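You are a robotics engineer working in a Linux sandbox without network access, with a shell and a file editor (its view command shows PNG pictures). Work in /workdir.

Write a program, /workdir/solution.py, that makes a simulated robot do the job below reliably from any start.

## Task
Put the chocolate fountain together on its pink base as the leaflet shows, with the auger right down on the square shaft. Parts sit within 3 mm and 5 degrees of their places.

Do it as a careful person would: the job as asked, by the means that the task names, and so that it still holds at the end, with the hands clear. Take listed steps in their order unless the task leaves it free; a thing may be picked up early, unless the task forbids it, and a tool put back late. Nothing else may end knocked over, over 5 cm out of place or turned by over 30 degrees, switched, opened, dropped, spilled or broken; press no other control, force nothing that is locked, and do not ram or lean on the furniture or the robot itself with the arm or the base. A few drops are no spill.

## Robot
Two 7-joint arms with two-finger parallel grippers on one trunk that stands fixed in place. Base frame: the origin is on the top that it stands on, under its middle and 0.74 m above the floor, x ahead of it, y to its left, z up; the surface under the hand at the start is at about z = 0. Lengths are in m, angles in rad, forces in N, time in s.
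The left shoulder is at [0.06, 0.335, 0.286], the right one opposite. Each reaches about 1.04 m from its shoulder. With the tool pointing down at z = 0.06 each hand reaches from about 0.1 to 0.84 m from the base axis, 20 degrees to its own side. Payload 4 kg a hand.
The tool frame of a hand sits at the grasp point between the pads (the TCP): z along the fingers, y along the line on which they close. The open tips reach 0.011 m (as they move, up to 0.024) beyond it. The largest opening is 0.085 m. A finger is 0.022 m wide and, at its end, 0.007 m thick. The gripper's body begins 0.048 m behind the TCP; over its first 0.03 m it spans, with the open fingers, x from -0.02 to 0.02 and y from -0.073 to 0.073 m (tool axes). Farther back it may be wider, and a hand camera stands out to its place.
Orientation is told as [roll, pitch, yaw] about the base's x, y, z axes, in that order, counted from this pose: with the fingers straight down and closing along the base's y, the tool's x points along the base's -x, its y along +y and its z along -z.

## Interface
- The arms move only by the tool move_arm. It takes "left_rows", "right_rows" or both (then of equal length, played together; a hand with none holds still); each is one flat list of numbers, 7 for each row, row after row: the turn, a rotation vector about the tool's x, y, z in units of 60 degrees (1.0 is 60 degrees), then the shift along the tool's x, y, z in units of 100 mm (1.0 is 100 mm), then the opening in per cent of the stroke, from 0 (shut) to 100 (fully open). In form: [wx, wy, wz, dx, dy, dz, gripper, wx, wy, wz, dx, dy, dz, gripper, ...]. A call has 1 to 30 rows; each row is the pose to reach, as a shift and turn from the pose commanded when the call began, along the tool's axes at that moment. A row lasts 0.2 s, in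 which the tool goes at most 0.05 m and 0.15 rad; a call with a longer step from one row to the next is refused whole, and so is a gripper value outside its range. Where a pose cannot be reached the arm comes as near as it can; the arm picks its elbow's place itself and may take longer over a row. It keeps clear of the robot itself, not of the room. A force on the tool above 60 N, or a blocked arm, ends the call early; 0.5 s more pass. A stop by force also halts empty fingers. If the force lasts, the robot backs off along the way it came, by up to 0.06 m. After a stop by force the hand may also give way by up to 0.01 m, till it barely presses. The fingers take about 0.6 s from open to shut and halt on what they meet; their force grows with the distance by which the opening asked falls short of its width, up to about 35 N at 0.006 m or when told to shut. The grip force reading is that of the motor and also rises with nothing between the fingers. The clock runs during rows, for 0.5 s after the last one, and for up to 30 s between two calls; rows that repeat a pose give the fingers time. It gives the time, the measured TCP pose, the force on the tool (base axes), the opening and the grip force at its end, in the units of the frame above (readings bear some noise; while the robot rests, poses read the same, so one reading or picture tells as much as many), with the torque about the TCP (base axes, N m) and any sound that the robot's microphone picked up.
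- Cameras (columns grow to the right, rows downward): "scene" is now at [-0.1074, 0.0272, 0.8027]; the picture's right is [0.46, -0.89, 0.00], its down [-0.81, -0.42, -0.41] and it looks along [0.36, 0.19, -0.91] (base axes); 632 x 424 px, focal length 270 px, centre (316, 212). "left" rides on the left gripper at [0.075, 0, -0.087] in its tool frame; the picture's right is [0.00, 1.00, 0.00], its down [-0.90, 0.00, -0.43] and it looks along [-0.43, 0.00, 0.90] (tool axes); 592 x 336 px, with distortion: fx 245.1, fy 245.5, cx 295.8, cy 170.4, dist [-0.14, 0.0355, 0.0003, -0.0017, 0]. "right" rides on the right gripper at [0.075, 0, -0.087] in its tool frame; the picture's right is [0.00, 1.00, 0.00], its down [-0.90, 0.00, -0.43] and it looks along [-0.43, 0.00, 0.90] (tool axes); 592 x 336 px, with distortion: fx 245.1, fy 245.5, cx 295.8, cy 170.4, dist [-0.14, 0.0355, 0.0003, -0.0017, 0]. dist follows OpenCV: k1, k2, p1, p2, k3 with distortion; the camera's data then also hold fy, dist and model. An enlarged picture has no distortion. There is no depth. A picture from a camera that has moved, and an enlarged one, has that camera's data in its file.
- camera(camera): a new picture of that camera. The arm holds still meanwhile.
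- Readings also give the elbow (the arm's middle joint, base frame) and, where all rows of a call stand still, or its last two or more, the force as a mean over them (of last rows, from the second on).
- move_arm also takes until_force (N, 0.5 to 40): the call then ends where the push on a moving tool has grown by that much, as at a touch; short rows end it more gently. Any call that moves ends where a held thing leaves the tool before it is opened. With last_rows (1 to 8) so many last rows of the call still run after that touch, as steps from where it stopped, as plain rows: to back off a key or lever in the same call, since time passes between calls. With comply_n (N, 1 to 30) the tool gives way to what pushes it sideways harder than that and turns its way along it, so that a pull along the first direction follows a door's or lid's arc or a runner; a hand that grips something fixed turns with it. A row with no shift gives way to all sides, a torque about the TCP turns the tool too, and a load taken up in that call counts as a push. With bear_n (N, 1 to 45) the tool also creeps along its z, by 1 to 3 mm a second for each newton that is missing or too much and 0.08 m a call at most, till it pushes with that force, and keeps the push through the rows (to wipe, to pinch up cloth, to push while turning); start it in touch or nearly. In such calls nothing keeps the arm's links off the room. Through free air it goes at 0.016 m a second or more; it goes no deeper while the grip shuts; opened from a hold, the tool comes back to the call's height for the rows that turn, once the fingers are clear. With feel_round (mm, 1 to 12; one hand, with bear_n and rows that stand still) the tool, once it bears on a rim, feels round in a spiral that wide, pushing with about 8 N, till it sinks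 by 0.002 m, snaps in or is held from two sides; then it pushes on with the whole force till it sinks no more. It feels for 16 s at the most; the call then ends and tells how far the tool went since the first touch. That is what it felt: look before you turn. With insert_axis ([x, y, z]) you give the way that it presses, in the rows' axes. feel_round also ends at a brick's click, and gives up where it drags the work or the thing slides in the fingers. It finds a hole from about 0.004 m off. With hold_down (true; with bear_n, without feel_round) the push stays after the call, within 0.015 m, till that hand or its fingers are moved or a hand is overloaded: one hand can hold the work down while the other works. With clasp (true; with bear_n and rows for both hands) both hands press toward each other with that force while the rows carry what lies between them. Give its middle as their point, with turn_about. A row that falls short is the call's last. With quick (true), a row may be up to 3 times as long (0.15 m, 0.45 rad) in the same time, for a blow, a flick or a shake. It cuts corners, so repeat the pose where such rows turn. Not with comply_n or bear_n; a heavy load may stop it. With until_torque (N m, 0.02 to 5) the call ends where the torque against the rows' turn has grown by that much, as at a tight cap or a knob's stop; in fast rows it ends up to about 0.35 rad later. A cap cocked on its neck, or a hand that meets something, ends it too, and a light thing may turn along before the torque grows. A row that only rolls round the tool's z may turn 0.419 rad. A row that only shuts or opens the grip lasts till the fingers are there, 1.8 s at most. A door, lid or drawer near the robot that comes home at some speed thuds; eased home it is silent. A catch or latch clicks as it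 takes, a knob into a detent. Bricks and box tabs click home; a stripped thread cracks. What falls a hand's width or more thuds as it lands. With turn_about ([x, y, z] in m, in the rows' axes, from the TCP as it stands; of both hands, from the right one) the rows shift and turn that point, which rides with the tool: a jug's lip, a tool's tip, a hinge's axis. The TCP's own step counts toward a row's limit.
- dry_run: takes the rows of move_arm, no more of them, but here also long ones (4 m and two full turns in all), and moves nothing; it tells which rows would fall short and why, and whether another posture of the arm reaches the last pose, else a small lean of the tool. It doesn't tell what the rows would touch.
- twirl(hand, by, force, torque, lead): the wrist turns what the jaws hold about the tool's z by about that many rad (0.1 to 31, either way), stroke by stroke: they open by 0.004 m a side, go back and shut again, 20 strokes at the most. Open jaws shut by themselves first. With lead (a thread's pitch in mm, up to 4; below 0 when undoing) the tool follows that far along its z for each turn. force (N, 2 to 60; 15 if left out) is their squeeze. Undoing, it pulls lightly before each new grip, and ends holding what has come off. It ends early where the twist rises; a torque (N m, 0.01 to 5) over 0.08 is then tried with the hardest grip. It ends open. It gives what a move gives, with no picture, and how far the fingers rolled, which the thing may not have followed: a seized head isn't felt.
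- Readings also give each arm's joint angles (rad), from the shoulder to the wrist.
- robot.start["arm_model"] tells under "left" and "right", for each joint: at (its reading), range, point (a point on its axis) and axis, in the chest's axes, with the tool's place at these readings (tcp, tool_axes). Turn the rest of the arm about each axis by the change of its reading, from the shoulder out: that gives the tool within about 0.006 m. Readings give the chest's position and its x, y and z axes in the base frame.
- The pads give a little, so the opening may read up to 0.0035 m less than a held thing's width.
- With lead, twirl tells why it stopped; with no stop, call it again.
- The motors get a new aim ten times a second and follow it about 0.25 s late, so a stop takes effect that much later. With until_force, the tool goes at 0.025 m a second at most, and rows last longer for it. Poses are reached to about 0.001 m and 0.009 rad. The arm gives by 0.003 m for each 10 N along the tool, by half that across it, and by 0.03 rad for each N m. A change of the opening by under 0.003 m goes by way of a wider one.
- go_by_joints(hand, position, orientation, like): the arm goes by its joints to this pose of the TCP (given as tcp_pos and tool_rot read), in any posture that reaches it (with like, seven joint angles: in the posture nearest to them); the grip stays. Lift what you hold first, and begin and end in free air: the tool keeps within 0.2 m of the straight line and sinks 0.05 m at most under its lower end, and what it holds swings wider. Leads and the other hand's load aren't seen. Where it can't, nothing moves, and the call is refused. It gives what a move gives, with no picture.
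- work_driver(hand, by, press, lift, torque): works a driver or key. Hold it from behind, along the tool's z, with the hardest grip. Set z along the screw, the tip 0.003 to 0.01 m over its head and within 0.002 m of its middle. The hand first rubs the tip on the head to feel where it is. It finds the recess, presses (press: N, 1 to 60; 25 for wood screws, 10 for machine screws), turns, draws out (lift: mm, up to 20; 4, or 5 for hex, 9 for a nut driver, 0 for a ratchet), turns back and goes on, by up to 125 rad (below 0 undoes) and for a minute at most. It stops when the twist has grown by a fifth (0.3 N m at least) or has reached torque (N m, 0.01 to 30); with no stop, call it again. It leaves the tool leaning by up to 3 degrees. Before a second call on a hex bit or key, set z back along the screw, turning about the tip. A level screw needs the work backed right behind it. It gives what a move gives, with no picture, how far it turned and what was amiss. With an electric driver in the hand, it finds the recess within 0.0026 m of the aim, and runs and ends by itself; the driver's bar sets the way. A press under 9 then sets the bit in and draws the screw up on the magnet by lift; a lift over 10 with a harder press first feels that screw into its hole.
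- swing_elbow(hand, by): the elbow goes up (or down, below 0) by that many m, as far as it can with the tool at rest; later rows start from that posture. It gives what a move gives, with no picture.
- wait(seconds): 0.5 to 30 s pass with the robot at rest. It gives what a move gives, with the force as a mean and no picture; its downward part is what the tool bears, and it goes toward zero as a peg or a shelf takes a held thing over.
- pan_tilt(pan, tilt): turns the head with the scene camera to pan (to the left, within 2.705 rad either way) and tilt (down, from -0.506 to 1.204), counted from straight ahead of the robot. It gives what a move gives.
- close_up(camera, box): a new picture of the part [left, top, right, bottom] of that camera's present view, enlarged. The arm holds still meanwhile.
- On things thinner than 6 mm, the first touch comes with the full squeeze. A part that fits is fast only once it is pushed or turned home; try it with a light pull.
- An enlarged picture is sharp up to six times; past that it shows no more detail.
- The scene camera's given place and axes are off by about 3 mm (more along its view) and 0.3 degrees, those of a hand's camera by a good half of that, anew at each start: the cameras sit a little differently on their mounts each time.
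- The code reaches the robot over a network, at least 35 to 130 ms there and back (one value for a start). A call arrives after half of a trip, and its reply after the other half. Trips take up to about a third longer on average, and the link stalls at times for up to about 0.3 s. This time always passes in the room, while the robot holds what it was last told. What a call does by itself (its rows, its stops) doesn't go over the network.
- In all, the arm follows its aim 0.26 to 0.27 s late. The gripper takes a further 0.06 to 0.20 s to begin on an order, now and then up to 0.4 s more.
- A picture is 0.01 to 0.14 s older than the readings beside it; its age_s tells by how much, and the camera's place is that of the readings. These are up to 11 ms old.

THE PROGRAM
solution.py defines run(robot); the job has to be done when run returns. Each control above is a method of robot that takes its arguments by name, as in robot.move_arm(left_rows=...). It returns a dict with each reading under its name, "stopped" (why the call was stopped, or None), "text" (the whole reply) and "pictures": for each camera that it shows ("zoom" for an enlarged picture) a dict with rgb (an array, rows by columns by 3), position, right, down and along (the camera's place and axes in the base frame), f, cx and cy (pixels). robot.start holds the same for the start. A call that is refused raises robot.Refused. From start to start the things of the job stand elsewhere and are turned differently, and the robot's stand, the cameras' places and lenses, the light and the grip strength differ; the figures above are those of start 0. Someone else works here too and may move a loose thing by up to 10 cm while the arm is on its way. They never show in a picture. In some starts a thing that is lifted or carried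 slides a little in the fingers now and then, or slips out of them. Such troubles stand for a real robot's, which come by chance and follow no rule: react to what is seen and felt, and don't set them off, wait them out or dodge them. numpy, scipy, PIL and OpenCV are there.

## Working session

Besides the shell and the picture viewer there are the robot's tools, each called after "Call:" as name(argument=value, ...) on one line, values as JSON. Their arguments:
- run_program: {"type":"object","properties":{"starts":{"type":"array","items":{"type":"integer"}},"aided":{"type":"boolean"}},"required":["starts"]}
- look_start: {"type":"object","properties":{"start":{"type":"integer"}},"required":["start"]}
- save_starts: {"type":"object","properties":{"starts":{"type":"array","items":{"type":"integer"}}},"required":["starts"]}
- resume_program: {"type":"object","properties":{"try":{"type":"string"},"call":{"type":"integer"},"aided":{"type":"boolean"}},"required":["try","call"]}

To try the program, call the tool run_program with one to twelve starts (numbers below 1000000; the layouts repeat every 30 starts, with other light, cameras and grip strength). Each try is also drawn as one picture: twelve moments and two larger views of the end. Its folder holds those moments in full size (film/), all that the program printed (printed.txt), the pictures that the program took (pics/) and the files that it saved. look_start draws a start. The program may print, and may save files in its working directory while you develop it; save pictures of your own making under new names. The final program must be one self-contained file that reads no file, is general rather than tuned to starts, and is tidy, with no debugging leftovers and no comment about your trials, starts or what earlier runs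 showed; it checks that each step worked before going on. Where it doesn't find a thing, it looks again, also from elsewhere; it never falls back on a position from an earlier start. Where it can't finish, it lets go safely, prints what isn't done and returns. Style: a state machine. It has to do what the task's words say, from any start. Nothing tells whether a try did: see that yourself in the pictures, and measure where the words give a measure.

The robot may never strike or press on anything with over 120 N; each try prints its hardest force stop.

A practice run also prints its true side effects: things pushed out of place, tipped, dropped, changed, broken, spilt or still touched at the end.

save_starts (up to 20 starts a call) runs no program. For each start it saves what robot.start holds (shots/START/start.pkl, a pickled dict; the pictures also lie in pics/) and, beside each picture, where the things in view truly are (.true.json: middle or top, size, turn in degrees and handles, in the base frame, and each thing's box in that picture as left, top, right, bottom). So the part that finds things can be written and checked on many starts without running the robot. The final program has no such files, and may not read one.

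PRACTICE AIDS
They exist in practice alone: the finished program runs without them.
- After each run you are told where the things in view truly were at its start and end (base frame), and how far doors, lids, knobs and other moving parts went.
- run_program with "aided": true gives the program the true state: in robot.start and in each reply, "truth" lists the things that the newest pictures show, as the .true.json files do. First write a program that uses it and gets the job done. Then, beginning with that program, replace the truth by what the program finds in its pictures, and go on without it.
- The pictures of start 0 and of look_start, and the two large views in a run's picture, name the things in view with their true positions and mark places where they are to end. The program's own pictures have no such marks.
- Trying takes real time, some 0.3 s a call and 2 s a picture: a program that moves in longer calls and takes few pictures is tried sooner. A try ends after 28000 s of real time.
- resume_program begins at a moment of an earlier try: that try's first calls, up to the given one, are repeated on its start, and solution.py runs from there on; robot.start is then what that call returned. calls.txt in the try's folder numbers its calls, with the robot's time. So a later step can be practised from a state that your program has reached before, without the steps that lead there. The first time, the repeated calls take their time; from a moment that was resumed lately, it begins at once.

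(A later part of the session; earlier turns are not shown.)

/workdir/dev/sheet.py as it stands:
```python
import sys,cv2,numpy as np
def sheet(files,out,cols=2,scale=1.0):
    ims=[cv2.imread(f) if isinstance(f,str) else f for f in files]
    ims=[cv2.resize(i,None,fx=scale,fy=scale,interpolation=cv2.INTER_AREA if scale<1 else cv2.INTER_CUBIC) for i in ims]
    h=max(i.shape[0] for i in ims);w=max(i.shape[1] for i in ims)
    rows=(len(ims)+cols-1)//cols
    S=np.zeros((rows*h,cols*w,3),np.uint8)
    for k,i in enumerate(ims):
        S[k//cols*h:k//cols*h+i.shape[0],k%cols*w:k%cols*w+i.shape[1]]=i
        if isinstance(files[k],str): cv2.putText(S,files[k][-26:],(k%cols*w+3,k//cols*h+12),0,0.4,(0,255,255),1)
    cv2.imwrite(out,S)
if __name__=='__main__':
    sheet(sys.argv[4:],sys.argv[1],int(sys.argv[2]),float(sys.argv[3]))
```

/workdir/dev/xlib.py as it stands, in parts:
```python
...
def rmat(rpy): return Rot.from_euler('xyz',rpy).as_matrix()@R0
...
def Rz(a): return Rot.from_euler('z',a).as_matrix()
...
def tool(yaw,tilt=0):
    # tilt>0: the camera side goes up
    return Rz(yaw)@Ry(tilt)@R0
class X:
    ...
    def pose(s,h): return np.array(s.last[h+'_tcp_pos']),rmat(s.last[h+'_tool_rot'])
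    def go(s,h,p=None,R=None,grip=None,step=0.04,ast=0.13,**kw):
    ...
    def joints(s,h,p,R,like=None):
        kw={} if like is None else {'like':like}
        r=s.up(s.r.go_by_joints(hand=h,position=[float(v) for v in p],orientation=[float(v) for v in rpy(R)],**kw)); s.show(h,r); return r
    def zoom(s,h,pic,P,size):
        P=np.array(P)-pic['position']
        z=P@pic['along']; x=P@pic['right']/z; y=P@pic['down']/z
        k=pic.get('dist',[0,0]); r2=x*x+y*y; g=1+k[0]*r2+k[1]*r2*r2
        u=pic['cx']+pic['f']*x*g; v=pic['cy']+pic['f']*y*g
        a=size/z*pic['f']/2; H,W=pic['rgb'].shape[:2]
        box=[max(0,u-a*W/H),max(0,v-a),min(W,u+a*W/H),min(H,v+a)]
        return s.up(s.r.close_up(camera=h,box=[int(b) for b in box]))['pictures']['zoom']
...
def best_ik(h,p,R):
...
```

```bash
cd /workdir; cat > dev/e2.py <<'E'
def run(robot):
    x=X(robot); T=x.truth
    x.go('right',[0.38,-0.1,0.42]); x.go('left',x.pose('left')[0]*[1,1,0]+[0,0,0.42])
    p=[0.38,-0.04,0.38];R=tool(-np.pi/2,np.pi/2)
    x.joints('right',p,R,best_ik('right',p,R))
    if T['leaflet']['centre'][0]>0.4:
        todo=[('fountain auger',0.146,.2,.06),('fountain tower',0.145,.2,.07),('fountain crown',0.03,.07,.07),('fountain basin',0.031,.2,.12),('fountain base',0.09,.17,.15)]
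    else:
        todo=[('large fountain tier',0.042,.09,.13),('middle fountain tier',0.039,.08,.11),('small fountain tier',0.036,.07,.09),('auger stabiliser',0.036,.06,.06)]
    D=tool(np.pi/2)
    for n,z,sz,sb in todo:
        c=np.array(T[n]['centre']); H=T[n]['size'][2]
        print('==',n)
        p=[0.38,0.2,0.45]; x.joints('left',p,D,best_ik('left',p,D))
        G=D
        if n=='fountain basin': G=Rz(np.radians((T[n]['yaw']+45-90+45)%90-45))@D
        x.go('left',[c[0],c[1],0.35],G,grip=80)
        x.go('left',[c[0],c[1],z+.03],G); x.go('left',[c[0],c[1],z],G,until_force=5)
        x.go('left',grip=0); p0,R1=x.pose('left')
        x.go('left',[c[0],c[1],0.45],G)
        zc=0.43; x.go('left',[0.38,0.14,zc+z-H/2],D)
        pic=robot.camera(camera='right')['pictures']['right']
        x.zoom('right',pic,[0.38,0.14,zc],sz)
        if H>.1:
            x.zoom('right',pic,[0.38,0.14,zc-.05],.075);x.zoom('right',pic,[0.38,0.14,zc+.05],.075)
        print('SIDE',n,x.last['left_tcp_pos'],x.last['left_tool_rot'],z)
        x.go('left',[0.38,0.14+z,0.4],tool(np.pi/2,np.radians(95)))
        pic=robot.camera(camera='right')['pictures']['right']
        p,R=x.pose('left'); x.zoom('right',pic,p+R[:,2]*z,sb)
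        print('BOTTOM',n,x.last['left_tcp_pos'],x.last['left_tool_rot'],z)
        x.go('left',[0.38,0.2,0.47],D)
        x.go('left',[c[0],c[1],0.45],G); x.go('left',p0+[0,0,.01],G); x.go('left',p0+[0,0,-.003],G,until_force=3)
        x.go('left',grip=80); x.go('left',[c[0],c[1],0.38],G)
E
cat dev/xlib.py dev/e2.py > solution.py
```

```text
(no output)
```

Call:
run_program(starts=[0,11], aided=true)

```text
start 0: the program ran to its end; ended at 188 s after 97 calls; force stops 0; side effects: none; picture: runs/005_start0/film.png
truly, at the start (base frame, m): fountain base middle [0.147, 0.201, 0.042], turned -1.0 degrees; fountain basin middle [0.224, 0.433, 0.018], turned 81.0 degrees; fountain auger middle [0.376, 0.555, 0.083], turned -59.0 degrees; fountain tower middle [0.307, 0.249, 0.078], turned -26.0 degrees; large fountain tier middle [0.26, 0.042, 0.018], turned -97.0 degrees; middle fountain tier middle [0.295, -0.145, 0.016], turned -124.0 degrees; small fountain tier middle [0.114, -0.229, 0.015], turned -2.0 degrees; fountain crown middle [0.175, 0.661, 0.014], turned -137.0 degrees; auger stabiliser middle [0.351, 0.171, 0.017], turned 17.0 degrees; leaflet middle [0.599, 0.272, 0.133], turned -89.0 degrees
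truly, at the end (base frame, m): fountain base middle [0.147, 0.201, 0.042], turned -1.0 degrees; fountain basin middle [0.224, 0.433, 0.018], turned 81.0 degrees; fountain auger middle [0.375, 0.555, 0.083], turned -59.0 degrees; fountain tower middle [0.31, 0.28, 0.078], turned -32.0 degrees; large fountain tier middle [0.26, 0.042, 0.018], turned -97.0 degrees; middle fountain tier middle [0.295, -0.145, 0.016], turned -124.0 degrees; small fountain tier middle [0.114, -0.229, 0.015], turned -2.0 degrees; fountain crown middle [0.175, 0.662, 0.014], turned -138.0 degrees; auger stabiliser middle [0.351, 0.171, 0.017], turned 17.0 degrees
89, 1.847, -0.166, 1.606, 1.876] 
== fountain base
t160.4 l [0.3804, 0.1991, 0.4502] [-0.005, 0.0, 1.571] F [-0.6, -0.5, -0.3] T [0.02, -0.03, -0.01] o 0.0676 0.0 q [0.283, 0.087, -0.115, 1.311, 0.01, 1.74, 1.175] 
t162.3 l [0.1468, 0.2023, 0.3506] [-0.002, 0.004, 1.573] F [0.1, -0.3, 0.1] T [-0.01, 0.05, 0.0] o 0.0676 0.0 q [0.478, -0.412, -0.255, 2.002, -0.101, 1.536, 0.859] 
t164.8 l [0.1446, 0.1999, 0.1551] [0.006, -0.004, 1.572] F [-0.5, 0.4, 0.3] T [0.0, 0.02, -0.01] o 0.0676 0.1 q [0.236, -0.122, -0.649, 2.531, -0.115, 0.719, 0.775] 
t166.9 l [0.1448, 0.1995, 0.1518] [0.006, -0.004, 1.572] F [-0.8, -0.2, 0.7] T [0.02, -0.01, 0.01] o 0.0676 0.0 q [-0.075, -0.143, -0.906, 2.532, -0.175, 0.712, 0.876] 
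t168.3 l [0.145, 0.1996, 0.1518] [0.005, -0.003, 1.569] F [-0.1, 0.8, 0.3] T [0.01, -0.03, 0.01] o 0.0 25.9 q [-0.073, -0.143, -0.906, 2.532, -0.173, 0.71, 0.878] 
t170.5 l [0.1463, 0.2015, 0.4498] [0.002, -0.002, 1.567] F [0.4, 0.6, -0.3] T [0.02, 0.02, 0.01] o 0.0 25.6 q [0.089, -0.422, -0.394, 1.663, -0.166, 1.869, 1.073] 
t172.6 l [0.3815, 0.1403, 0.4771] [0.0, -0.002, 1.578] F [0.2, 0.0, -0.1] T [0.0, -0.01, -0.01] o 0.0 25.5 q [0.138, 0.206, -0.541, 1.11, 0.112, 1.854, 0.927] 
SIDE fountain base [0.3815, 0.1403, 0.4771] [0.0, -0.002, 1.578] 0.09
t175.9 l [0.3807, 0.2311, 0.4005] [3.135, 1.478, -1.574] F [0.1, 0.3, 0.3] T [-0.04, 0.02, -0.01] o 0.0 26.1 q [-0.757, 0.576, -0.243, 2.047, -1.079, 1.82, 2.609] 
BOTTOM fountain base [0.3807, 0.2311, 0.4005] [3.135, 1.478, -1.574] 0.09
t179.1 l [0.3802, 0.1989, 0.4694] [0.002, -0.002, 1.566] F [0.0, -1.1, -0.5] T [-0.01, 0.0, 0.01] o 0.0 26.0 q [-0.065, 0.127, -0.543, 1.22, 0.068, 1.813, 1.117] 
t181.0 l [0.1478, 0.1983, 0.4515] [0.0, 0.0, 1.564] F [0.3, 0.4, 0.2] T [-0.02, 0.01, 0.0] o 0.0 26.5 q [-0.073, -0.447, -0.456, 1.653, -0.201, 1.888, 1.171] 
t183.3 l [0.145, 0.2047, 0.1609] [0.002, -0.005, 1.574] F [0.1, -0.3, 1.3] T [0.02, -0.01, -0.01] o 0.0 25.2 q [-0.279, -0.271, -0.96, 2.52, -0.302, 0.806, 1.119] 
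t184.3 l [0.1457, 0.2009, 0.1541] [-0.002, -0.004, 1.575] F [-0.4, 0.1, 0.3] T [-0.01, -0.01, 0.0] o 0.0 26.1 q [-0.552, -0.377, -1.107, 2.529, -0.45, 0.841, 1.356] 
t185.7 l [0.1456, 0.2009, 0.154] [-0.002, -0.004, 1.575] F [1.2, -0.7, 0.3] T [-0.03, 0.02, -0.03] o 0.0684 0.0 q [-0.552, -0.375, -1.105, 2.529, -0.45, 0.841, 1.354] 
t187.6 l [0.1475, 0.2013, 0.3807] [-0.004, 0.002, 1.573] F [0.7, -0.1, 0.3] T [0.01, 0.01, -0.02] o 0.0684 0.2 q [-0.286, -0.552, -0.518, 1.899, -0.267, 1.724, 1.358]

start 11: the program ran to its end; ended at 133 s after 75 calls; force stops 1, the hardest at 60 N; side effects: none; picture: runs/005_start11/film.png
truly, at the start (base frame, m): fountain base middle [0.438, -0.059, 0.042], turned 168.0 degrees; fountain basin middle [0.499, -0.308, 0.018], turned -118.0 degrees; fountain auger middle [0.325, -0.364, 0.083], turned 107.0 degrees; fountain tower middle [0.347, -0.55, 0.078], turned 56.0 degrees; large fountain tier middle [0.424, 0.135, 0.018], turned 107.0 degrees; middle fountain tier middle [0.298, 0.367, 0.016], turned 122.0 degrees; small fountain tier middle [0.453, 0.32, 0.015], turned 38.0 degrees; fountain crown middle [0.265, -0.434, 0.014], turned -51.0 degrees; auger stabiliser middle [0.242, 0.235, 0.017], turned 30.0 degrees; leaflet middle [0.194, -0.028, 0.133], turned 93.0 degrees
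truly, at the end (base frame, m): fountain base middle [0.438, -0.059, 0.042], turned 168.0 degrees; fountain basin middle [0.499, -0.308, 0.018], turned -118.0 degrees; fountain auger middle [0.325, -0.364, 0.083], turned 107.0 degrees; fountain tower middle [0.347, -0.55, 0.078], turned 56.0 degrees; large fountain tier middle [0.426, 0.136, 0.018], turned 107.0 degrees; middle fountain tier middle [0.301, 0.366, 0.016], turned 121.0 degrees; small fountain tier middle [0.456, 0.321, 0.015], turned 37.0 degrees; fountain crown middle [0.265, -0.434, 0.014], turned -51.0 degrees; auger stabiliser middle [0.242, 0.235, 0.017], turned 30.0 degrees; leaflet middle [0.194, -0.028, 0.133], turned 93.0 degrees
92, -0.099, 1.401, 0.017, 1.548, 1.545] 
== auger stabiliser
t103.6 l [0.3794, 0.2003, 0.4504] [-0.003, 0.0, 1.573] F [-0.6, 0.1, -0.8] T [0.0, 0.0, -0.01] o 0.0683 0.1 q [0.311, 0.084, -0.082, 1.312, 0.009, 1.744, 1.178] 
t105.4 l [0.2426, 0.2366, 0.3491] [0.002, -0.001, 1.572] F [-0.1, 0.5, 0.9] T [-0.02, 0.0, 0.02] o 0.0683 0.1 q [0.386, -0.255, -0.058, 1.934, -0.014, 1.464, 1.129] 
t108.2 l [0.2442, 0.236, 0.098] [0.004, -0.001, 1.572] F [-0.2, 0.4, 0.1] T [0.0, -0.05, 0.05] o 0.0683 0.0 q [0.138, 0.234, -0.386, 2.527, 0.222, 0.408, 0.852] 
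t112.3 l [0.2453, 0.2339, 0.0789] [0.003, -0.002, 1.564] F [0.2, 0.2, 0.2] T [0.01, -0.04, -0.01] o 0.0683 0.1 q [-0.449, 0.894, -1.504, 2.534, 1.182, 0.995, -0.365] 
t113.7 l [0.2454, 0.234, 0.0788] [0.003, -0.002, 1.564] F [-1.5, 0.6, -0.2] T [0.0, -0.02, -0.02] o 0.0 22.2 q [-0.449, 0.892, -1.503, 2.534, 1.182, 0.995, -0.365] 
t116.2 l [0.2409, 0.2364, 0.4487] [0.005, 0.002, 1.572] F [0.0, -0.2, 0.2] T [0.01, 0.01, 0.0] o 0.0 21.8 q [-0.895, 0.6, -2.36, 1.593, 0.44, 1.96, 0.187] 
t117.8 l [0.3837, 0.139, 0.4515] [0.002, -0.004, 1.573] F [-0.2, -1.1, 0.0] T [-0.02, 0.03, -0.01] o 0.0 22.4 q [-0.302, 0.527, -1.599, 1.189, 0.562, 1.915, 0.476] 
SIDE auger stabiliser [0.3837, 0.139, 0.4515] [0.002, -0.004, 1.573] 0.036
t121.2 l [0.3785, 0.1739, 0.4006] [-3.105, 1.48, -1.534] F [0.2, -0.1, -0.2] T [0.0, 0.02, 0.04] o 0.0 22.4 q [-1.108, 1.766, -2.068, 2.122, 0.461, 0.7, 0.836] 
BOTTOM auger stabiliser [0.3785, 0.1739, 0.4006] [-3.105, 1.48, -1.534] 0.036
t124.6 l [0.38, 0.2001, 0.4689] [0.002, -0.002, 1.571] F [0.2, 0.0, -0.6] T [0.02, -0.01, -0.01] o 0.0 21.9 q [-0.548, 0.487, -1.693, 1.21, 0.522, 1.948, 0.618] 
t126.0 l [0.2422, 0.2339, 0.4503] [-0.004, -0.001, 1.572] F [0.1, 0.2, -0.5] T [-0.01, 0.01, 0.01] o 0.0 21.8 q [-1.175, 0.461, -2.342, 1.587, 0.346, 1.873, 0.454] 
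t128.6 l [0.2446, 0.2316, 0.0888] [0.002, -0.002, 1.572] F [-0.4, -0.4, 0.7] T [-0.02, 0.02, 0.02] o 0.0 22.1 q [-0.398, 0.543, -1.194, 2.522, 0.949, 0.634, -0.016] 
t129.8 l [0.2459, 0.2342, 0.0805] [0.002, 0.002, 1.569] F [0.2, -0.3, -0.4] T [-0.01, -0.02, -0.03] o 0.0 22.1 q [-0.461, 0.878, -1.501, 2.534, 1.175, 0.979, -0.353] 
t131.2 l [0.247, 0.234, 0.0803] [0.0, 0.002, 1.569] F [0.8, 0.0, -0.1] T [-0.02, 0.0, 0.01] o 0.068 0.1 q [-0.461, 0.876, -1.497, 2.532, 1.175, 0.979, -0.351] 
t133.4 l [0.2399, 0.2379, 0.3785] [0.004, 0.003, 1.569] F [0.5, 0.7, -0.2] T [0.0, -0.04, 0.03] o 0.068 0.0 q [-0.892, 0.681, -2.337, 1.833, 0.48, 1.791, 0.117]
```

```bash
cd /workdir; grep -A5 '==' runs/005_start0/printed.txt | cut -c1-125 | grep -v '^--' | awk 'NR%6==1||NR%6==5||NR%6==0'; grep -A5 '==' runs/005_start11/printed.txt | cut -c1-125| grep -v '^--' | awk 'NR%6==1||NR%6==5||NR%6==0'; grep -B1 -A1 -i 'force\|block' runs/005_start11/printed.txt | cut -c1-330|head; ls runs/005_start0/pics/*zoom.png runs/005_start11/pics/*zoom.png | xargs -n1 basename | tr '\n' ' '; python3 dev/sheet.py pics/a.png 3 1 $(ls runs/005_start0/pics/*zoom.png | head -12);python3 dev/sheet.py pics/b.png 3 1 $(ls runs/005_start11/pics/*zoom.png | head -6)
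```

```text
== fountain auger
t26.9 l [0.3764, 0.555, 0.1478] [-0.002, 0.0, 1.571] F [0.6, -0.6, -0.1] T [0.0, -0.02, -0.01] o 0.0687 0.0 q [-0.311, 0.407,
t28.1 l [0.3764, 0.5549, 0.1477] [-0.002, 0.0, 1.571] F [-0.7, -0.5, 1.1] T [-0.02, 0.02, -0.02] o 0.026 34.7 q [-0.311, 0.40
== fountain tower
t59.5 l [0.3074, 0.2506, 0.1442] [0.005, -0.002, 1.567] F [0.1, -0.4, -1.0] T [0.0, 0.02, -0.02] o 0.0685 0.0 q [0.304, 0.161
t61.1 l [0.3076, 0.2497, 0.1442] [0.003, -0.002, 1.567] F [-0.5, 0.3, 0.4] T [0.01, 0.0, 0.03] o 0.0401 34.9 q [0.305, 0.161,
== fountain crown
t91.5 l [0.1747, 0.6609, 0.0301] [-0.003, 0.0, 1.576] F [-0.2, 0.2, 0.3] T [0.0, 0.03, 0.05] o 0.0679 0.1 q [-1.157, 0.599, 0
t92.9 l [0.1748, 0.6607, 0.03] [-0.004, 0.0, 1.578] F [-0.2, -0.4, 0.3] T [-0.02, -0.01, -0.01] o 0.0556 35.2 q [-1.157, 0.59
== fountain basin
t131.3 l [0.2264, 0.4327, 0.114] [0.002, 0.002, 2.201] F [-0.6, 0.7, -0.3] T [0.01, 0.03, 0.02] o 0.068 0.1 q [-1.007, 0.157,
t132.8 l [0.2264, 0.4327, 0.1139] [0.002, 0.002, 2.201] F [0.4, 0.9, 0.3] T [0.0, -0.04, -0.02] o 0.0002 28.8 q [-1.007, 0.15
== fountain base
t166.9 l [0.1448, 0.1995, 0.1518] [0.006, -0.004, 1.572] F [-0.8, -0.2, 0.7] T [0.02, -0.01, 0.01] o 0.0676 0.0 q [-0.075, -0
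t168.3 l [0.145, 0.1996, 0.1518] [0.005, -0.003, 1.569] F [-0.1, 0.8, 0.3] T [0.01, -0.03, 0.01] o 0.0 25.9 q [-0.073, -0.143
== large fountain tier
t19.1 l [0.4261, 0.1356, 0.0421] [0.0, 0.003, 1.573] F [-0.2, 0.7, 0.1] T [0.02, -0.03, 0.01] o 0.0684 0.0 q [0.466, 0.646, -
t20.8 l [0.4262, 0.1352, 0.0445] [-0.002, 0.0, 1.573] F [-0.3, -0.3, 6.4] T [-0.07, 0.3, 0.0] o 0.0531 36.5 q [0.471, 0.642, 
== middle fountain tier
t48.5 l [0.2996, 0.3704, 0.0369] [0.003, -0.002, 1.569] F [1.5, 0.1, 0.4] T [0.0, -0.02, 0.02] o 0.0684 0.1 q [-0.106, 0.487,
t49.6 l [0.3008, 0.3707, 0.0426] [0.002, 0.0, 1.573] F [0.6, 0.5, 0.6] T [0.0, -0.04, -0.04] o 0.0466 36.3 q [-0.099, 0.466, 
== small fountain tier
t78.2 l [0.4535, 0.319, 0.0365] [-0.003, 0.002, 1.571] F [0.4, 1.0, -0.6] T [-0.01, -0.05, -0.01] o 0.0683 0.1 q [0.07, 0.63,
t79.9 l [0.4557, 0.3192, 0.0401] [0.0, -0.003, 1.571] F [1.0, -1.3, 5.5] T [-0.01, 0.15, 0.03] o 0.0428 35.1 q [0.08, 0.627, 
== auger stabiliser
t112.3 l [0.2453, 0.2339, 0.0789] [0.003, -0.002, 1.564] F [0.2, 0.2, 0.2] T [0.01, -0.04, -0.01] o 0.0683 0.1 q [-0.449, 0.8
t113.7 l [0.2454, 0.234, 0.0788] [0.003, -0.002, 1.564] F [-1.5, 0.6, -0.2] T [0.0, -0.02, -0.02] o 0.0 22.2 q [-0.449, 0.892
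t36.5 l [0.4266, 0.1374, 0.0507] [0.004, 0.0, 1.573] F [0.2, 0.4, -1.5] T [0.03, 0.0, 0.0] o 0.0531 36.3 q [0.346, 0.641, -0.19, 1.946, 0.208, 0.576, 0.895] 
t37.8 l [0.4265, 0.1353, 0.0443] [0.0, 0.0, 1.564] F [-0.3, -0.8, 0.7] T [0.02, -0.05, 0.02] o 0.0531 36.2 q [0.354, 0.654, -0.187, 1.95, 0.215, 0.557, 0.892] stopped in row 1 (left hand): the force on the tool changed by as much as was asked; the commanded pose now lies on the row's line, as far along as the tool got
t38.8 l [0.4264, 0.1353, 0.0443] [0.0, 0.0, 1.564] F [0.4, 0.6, -0.1] T [0.0, 0.0, 0.0] o 0.0685 0.0 q [0.354, 0.656, -0.187, 1.95, 0.215, 0.557, 0.892] 
--
t48.5 l [0.2996, 0.3704, 0.0369] [0.003, -0.002, 1.569] F [1.5, 0.1, 0.4] T [0.0, -0.02, 0.02] o 0.0684 0.1 q [-0.106, 0.487, 0.082, 2.508, -0.234, 0.154, 1.983] 
t49.6 l [0.3008, 0.3707, 0.0426] [0.002, 0.0, 1.573] F [0.6, 0.5, 0.6] T [0.0, -0.04, -0.04] o 0.0466 36.3 q [-0.099, 0.466, 0.094, 2.501, -0.227, 0.183, 1.977] stopped in row 1 (left hand): the force on the tool passed its limit at 60 N (the readings are from after the stop); the commanded pose is now the measured one
t52.4 l [0.2936, 0.3643, 0.4478] [0.002, 0.0, 1.571] F [-0.1, -0.8, -0.6] T [-0.01, -0.02, 0.0] o 0.0466 35.6 q [0.098, -0.183, 0.185, 1.567, 0.035, 1.756, 1.662] 
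--
t65.8 l [0.2995, 0.3745, 0.0511] [0.002, -0.002, 1.569] F [-0.2, 0.0, -0.8] T [0.01, -0.03, 0.03] o 0.0466 35.8 q [-0.168, 0.433, 0.026, 2.492, -0.042, 0.22, 1.805] 
t67.1 l [0.3006, 0.3701, 0.0427] [0.002, -0.002, 1.569] F [0.0, -0.6, -0.4] T [-0.01, -0.03, -0.02] o 0.0466 35.5 q [-0.154, 0.466, 0.021, 2.499, -0.047, 0.178, 1.791] stopped in row 1 (left hand): the force on the tool changed by as much as was asked; the commanded pose now lies on the row's line, as far along as the tool got
016_zoom.png 017_zoom.png 018_zoom.png 021_zoom.png 040_zoom.png 041_zoom.png 042_zoom.png 046_zoom.png 065_zoom.png 069_zoom.png 088_zoom.png 092_zoom.png 110_zoom.png 113_zoom.png 016_zoom.png 019_zoom.png 039_zoom.png 042_zoom.png 062_zoom.png 065_zoom.png 084_zoom.png 088_zoom.png 
```

View /workdir/pics/a.png

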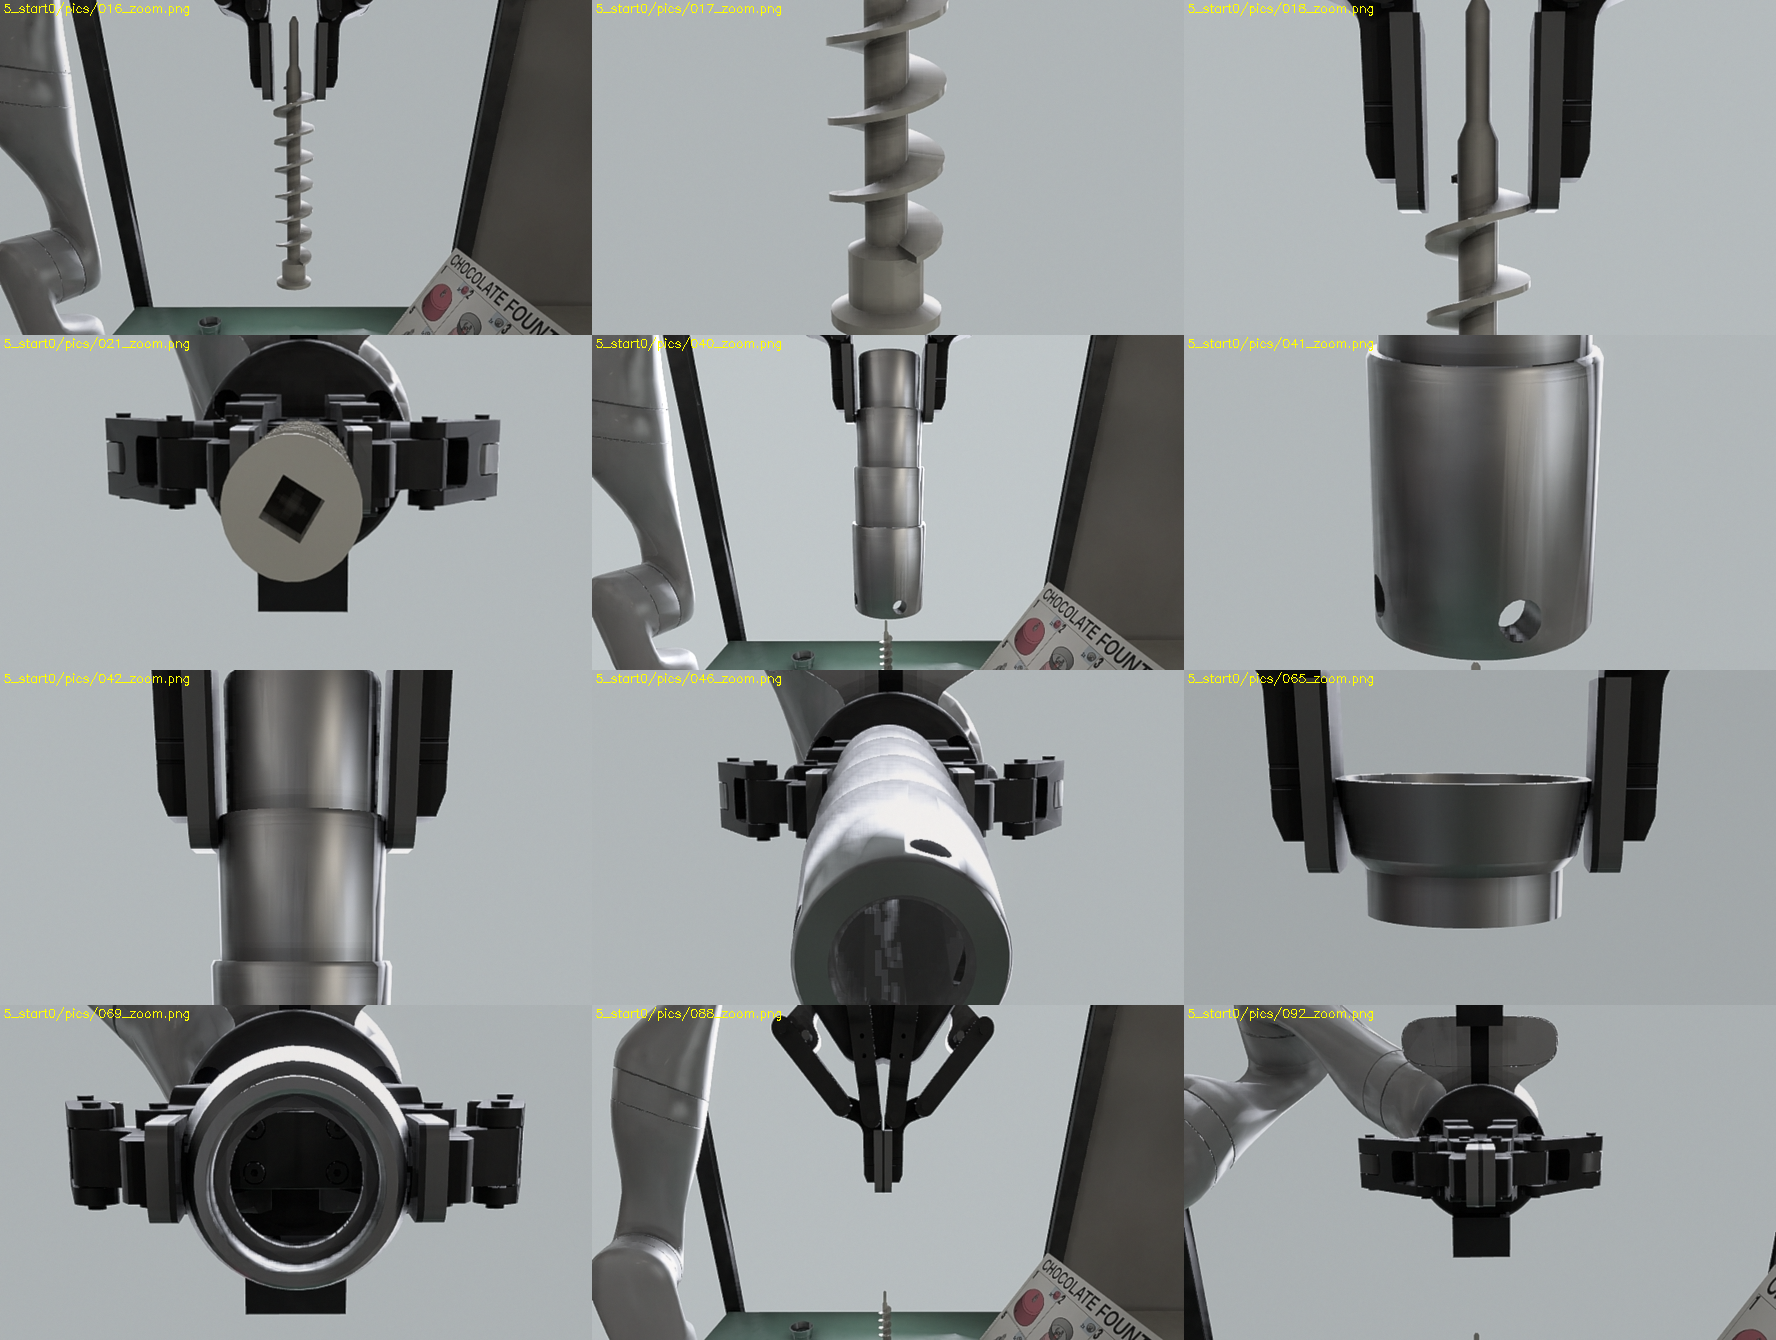

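View /workdir/pics/b.png

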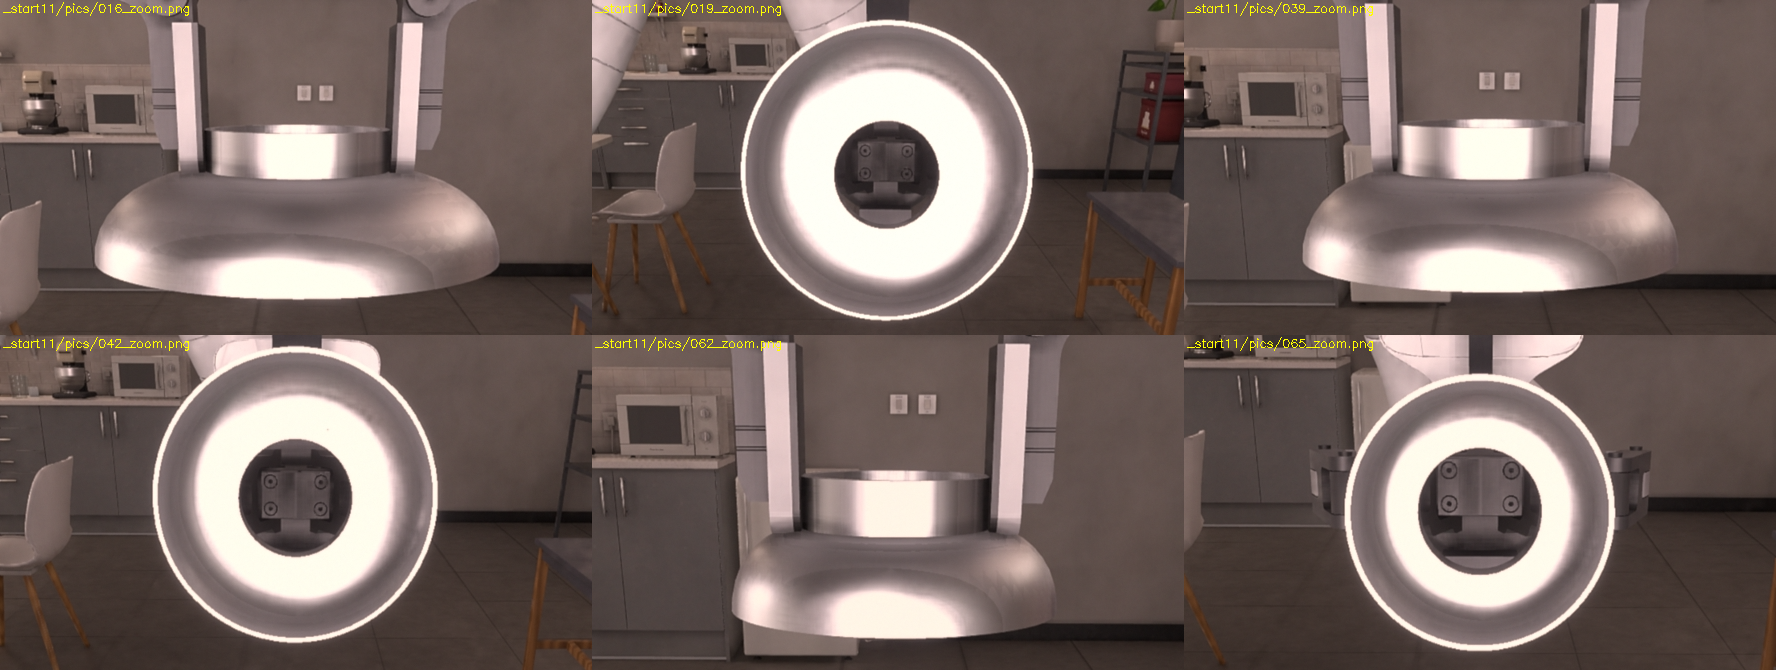

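```bash
cd /workdir; grep 'SIDE\|BOTTOM' runs/005_start*/printed.txt | cut -d: -f2; cat > dev/meas.py <<'E'
exec(open('/workdir/dev/xlib.py').read())
from sheet import sheet
def load(f):
    d=json.load(open(f.replace('.png','.json')))
    for k in ('position','right','down','along'): d[k]=np.array(d[k])
    d['rgb']=cv2.imread(f)[:,:,::-1].copy(); return d
def proj(pic,P):
    P=np.asarray(P)-pic['position']; z=P@pic['along']; x=P@pic['right']/z; y=P@pic['down']/z
    k=pic.get('dist') or [0,0,0,0]; r2=x*x+y*y; g=1+k[0]*r2+k[1]*r2*r2
    xd=x*g+2*k[2]*x*y+k[3]*(r2+2*x*x); yd=y*g+k[2]*(r2+2*y*y)+2*k[3]*x*y
    return np.stack([pic['cx']+pic['f']*xd,pic['cy']+pic.get('fy',pic['f'])*yd],-1)
def rect(pic,O,e1,e2,a,b,s,tick=5,gain=1):
    u=np.arange(a[0],a[1],1/s); v=np.arange(b[1],b[0],-1/s)
    P=np.array(O)+(u[None,:,None]*np.array(e1)+v[:,None,None]*np.array(e2))/1000
    m=proj(pic,P).astype(np.float32)
    im=cv2.remap(pic['rgb'][:,:,::-1],m[...,0],m[...,1],cv2.INTER_CUBIC)
    im=np.ascontiguousarray((255*(im/255.)**(1/gain)).astype(np.uint8))
    for t in range(int(np.ceil(a[0]/tick))*tick,int(a[1]),tick):
        for w in range(int(np.ceil(b[0]/tick))*tick,int(b[1]),tick):
            cv2.circle(im,(round((t-a[0])*s),round((b[1]-w)*s)),1,(0,0,255) if t%10==0 and w%10==0 else (255,128,0),-1)
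    for t in range(int(np.ceil(a[0]/10))*10,int(a[1]),10): cv2.putText(im,str(t),(round((t-a[0])*s)-8,10),0,.35,(0,255,0))
    for w in range(int(np.ceil(b[0]/10))*10,int(b[1]),10): cv2.putText(im,str(w),(0,round((b[1]-w)*s)+4),0,.35,(0,255,0))
    return im
E
cat > dev/m1.py <<'E'
from meas import *
import re
def poses(run):
    out={}
    for l in open(run+'/printed.txt'):
        m=re.match(r'(SIDE|BOTTOM) (.*?) (\[.*?\]) (\[.*?\])',l)
        if m: out[m[1],m[2]]=(np.array(eval(m[3])),rmat(eval(m[4])))
    return out
if __name__=='__main__':
    r='runs/005_start0'; P=poses(r)
    def side(n,f,z,a,b,s):
        p,R=P['SIDE',n]; return rect(load(f'{r}/pics/{f}_zoom.png'),p+R[:,2]*z,R[:,1],-R[:,2],a,b,s)
    A=np.vstack([side('fountain auger','018',.1477,(-25,25),(100,175),7),side('fountain auger','017',.1477,(-25,25),(-8,65),7)])
    B=np.vstack([side('fountain tower','042',.1442,(-32,32),(85,160),7),side('fountain tower','041',.1442,(-32,32),(-8,65),7)])
    C=side('fountain crown','065',.03,(-35,35),(-8,36),10)
    def bot(n,f,z,a,s):
        p,R=P['BOTTOM',n]; return rect(load(f'{r}/pics/{f}_zoom.png'),p+R[:,2]*z,R[:,1],R[:,0],(-a,a),(-a,a),s,gain=1.3)
    D=np.vstack([C,bot('fountain crown','069',.03,35,10)[60:-60]])
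    E_=np.vstack([bot('fountain auger','021',.1477,16,14),bot('fountain tower','046',.1442,32,7)])
    H=max(i.shape[0] for i in (A,B,D,E_))
    cv2.imwrite('pics/a.png',np.hstack([np.pad(i,((0,H-i.shape[0]),(0,0),(0,0))) for i in (A,B,D,E_)]))
E
python3 dev/m1.py
```

```text
SIDE fountain auger [0.3802, 0.1418, 0.4912] [0.0, 0.0, 1.571] 0.146
BOTTOM fountain auger [0.3778, 0.2848, 0.3982] [3.072, 1.482, -1.639] 0.146
SIDE fountain tower [0.3814, 0.143, 0.4965] [0.002, 0.004, 1.569] 0.145
BOTTOM fountain tower [0.3789, 0.2845, 0.4003] [-3.112, 1.494, -1.54] 0.145
SIDE fountain crown [0.3768, 0.1383, 0.4444] [0.002, 0.002, 1.569] 0.03
BOTTOM fountain crown [0.3812, 0.1706, 0.4017] [-3.135, 1.482, -1.56] 0.03
SIDE fountain basin [0.3783, 0.1395, 0.4401] [0.005, -0.002, 1.569] 0.031
BOTTOM fountain basin [0.3805, 0.1716, 0.4016] [-3.061, 1.48, -1.491] 0.031
SIDE fountain base [0.3815, 0.1403, 0.4771] [0.0, -0.002, 1.578] 0.09
BOTTOM fountain base [0.3807, 0.2311, 0.4005] [3.135, 1.478, -1.574] 0.09
SIDE large fountain tier [0.3798, 0.1389, 0.4538] [-0.005, -0.002, 1.571] 0.042
BOTTOM large fountain tier [0.3806, 0.1821, 0.3982] [3.053, 1.478, -1.656] 0.042
SIDE middle fountain tier [0.383, 0.1421, 0.4545] [-0.004, 0.0, 1.571] 0.039
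BOTTOM middle fountain tier [0.3796, 0.1794, 0.4014] [3.105, 1.484, -1.608] 0.039
SIDE small fountain tier [0.3812, 0.1402, 0.4502] [0.0, 0.004, 1.571] 0.036
BOTTOM small fountain tier [0.3803, 0.1753, 0.3989] [-3.133, 1.485, -1.564] 0.036
SIDE auger stabiliser [0.3837, 0.139, 0.4515] [0.002, -0.004, 1.573] 0.036
BOTTOM auger stabiliser [0.3785, 0.1739, 0.4006] [-3.105, 1.48, -1.534] 0.036
```

View /workdir/pics/a.png

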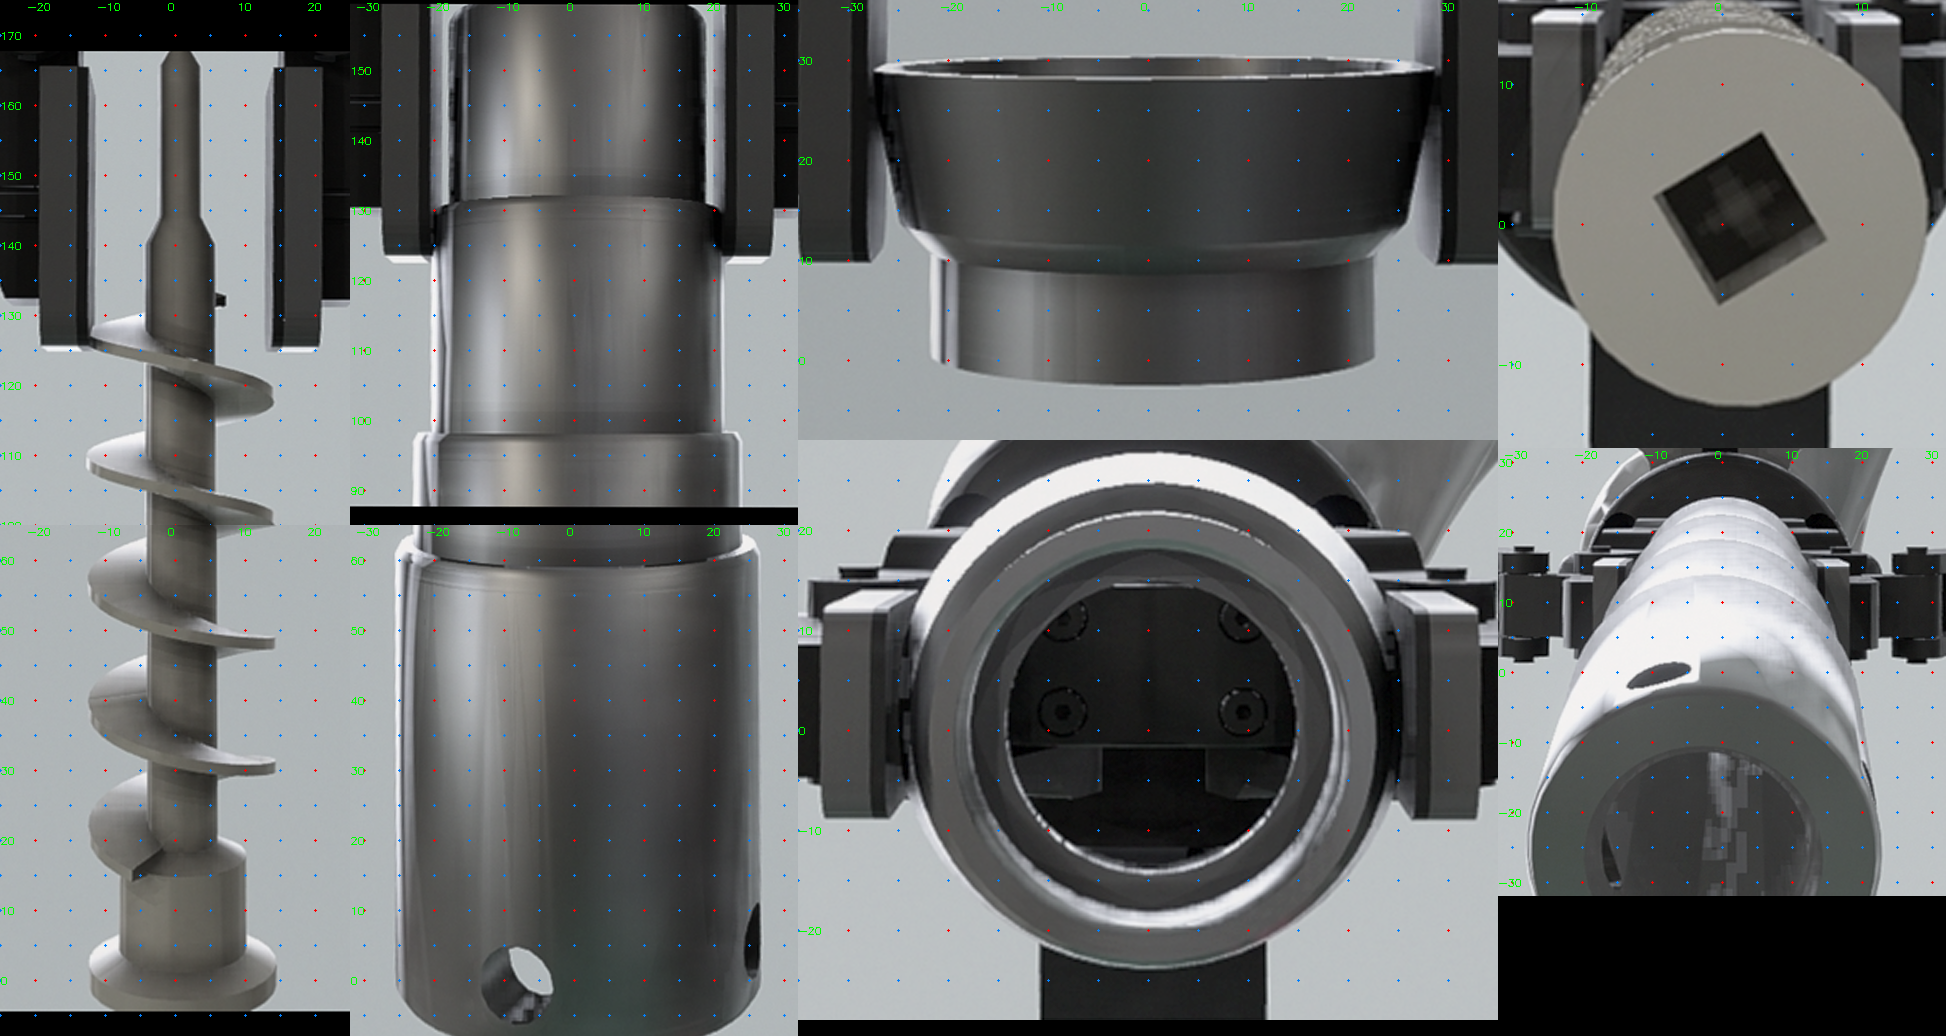

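```bash
cd /workdir; cat > dev/m2.py <<'E'
from m1 import *
r='runs/005_start11'; P=poses(r)
def side(n,f,z,a,b,s):
    p,R=P['SIDE',n]; return rect(load(f'{r}/pics/{f}_zoom.png'),p+R[:,2]*z,R[:,1],-R[:,2],a,b,s)
def bot(n,f,z,a,s):
    p,R=P['BOTTOM',n]; return rect(load(f'{r}/pics/{f}_zoom.png'),p+R[:,2]*z,R[:,1],R[:,0],(-a,a),(-8,8),s)
L=[]
for n,f,g,z in (('large','016','019',.0443),('middle','039','042',.0426),('small','062','065',.040)):
    L+=[side(n+' fountain tier',f,z,(-63,63),(-6,40),7),bot(n+' fountain tier',g,z-.022,63,7)]
cv2.imwrite('pics/a.png',np.vstack(L))
E
python3 dev/m2.py
cat > dev/e3.py <<'E'
def run(robot):
    x=X(robot); T=x.truth; x.show=lambda h,r:None
    x.go('right',[0.38,-0.1,0.42]); x.go('left',x.pose('left')[0]*[1,1,0]+[0,0,0.42])
    p=[0.38,-0.04,0.38];R=tool(-np.pi/2,np.pi/2)
    x.joints('right',p,R,best_ik('right',p,R))
    if T['fountain base']['centre'][1]>0.1:
        todo=[('fountain basin',0.032,.1,.18),('fountain base',0.094,.11,.15)]
    else:
        todo=[('auger stabiliser',0.04,.06,.06)]
    D=tool(np.pi/2)
    for n,z,sz,sb in todo:
        c=np.array(T[n]['centre']); H=T[n]['size'][2]
        p=[0.38,0.2,0.45]; x.joints('left',p,D,best_ik('left',p,D))
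        G=D
        if n=='fountain basin': G=Rz(np.radians((T[n]['yaw']+45-90+45)%90-45))@D
        x.go('left',[c[0],c[1],0.35],G,grip=80)
        x.go('left',[c[0],c[1],z+.06],G)
        pic=robot.camera(camera='left')['pictures']['left']; x.zoom('left',pic,[c[0],c[1],H-.01],.07)
        x.go('left',[c[0],c[1],z],G,until_force=5)
        x.go('left',grip=0); p0,R1=x.pose('left'); print(n,p0,x.last['left_opening'],x.last['left_force'])
        x.go('left',[c[0],c[1],0.45],G)
        zc=0.43; x.go('left',[0.38,0.14,zc+z-H/2],D)
        pic=robot.camera(camera='right')['pictures']['right']
        x.zoom('right',pic,[0.38,0.14,zc],sz)
        print('SIDE',n,x.last['left_tcp_pos'],x.last['left_tool_rot'],z,x.last['left_force'])
        x.go('left',[0.38,0.14,.35+z-H/2],D)
        pic=robot.camera(camera='right')['pictures']['right']
        x.zoom('right',pic,[0.38,0.14,.35],sz)
        print('SIDE',n+'2',x.last['left_tcp_pos'],x.last['left_tool_rot'],z,x.last['left_force'])
        if n!='fountain base':
            x.go('left',[0.38,0.14+z,0.4],tool(np.pi/2,np.radians(95)))
            pic=robot.camera(camera='right')['pictures']['right']
            p,R=x.pose('left'); x.zoom('right',pic,p+R[:,2]*z,sb)
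            print('BOTTOM',n,x.last['left_tcp_pos'],x.last['left_tool_rot'],z)
        x.go('left',[0.38,0.2,0.47],D)
        x.go('left',[c[0],c[1],0.45],G); x.go('left',p0+[0,0,.01],G); x.go('left',p0+[0,0,-.003],G,until_force=3)
        x.go('left',grip=80); x.go('left',[c[0],c[1],0.38],G)
E
cat dev/xlib.py dev/e3.py > solution.py
```

```text
(no output)
```

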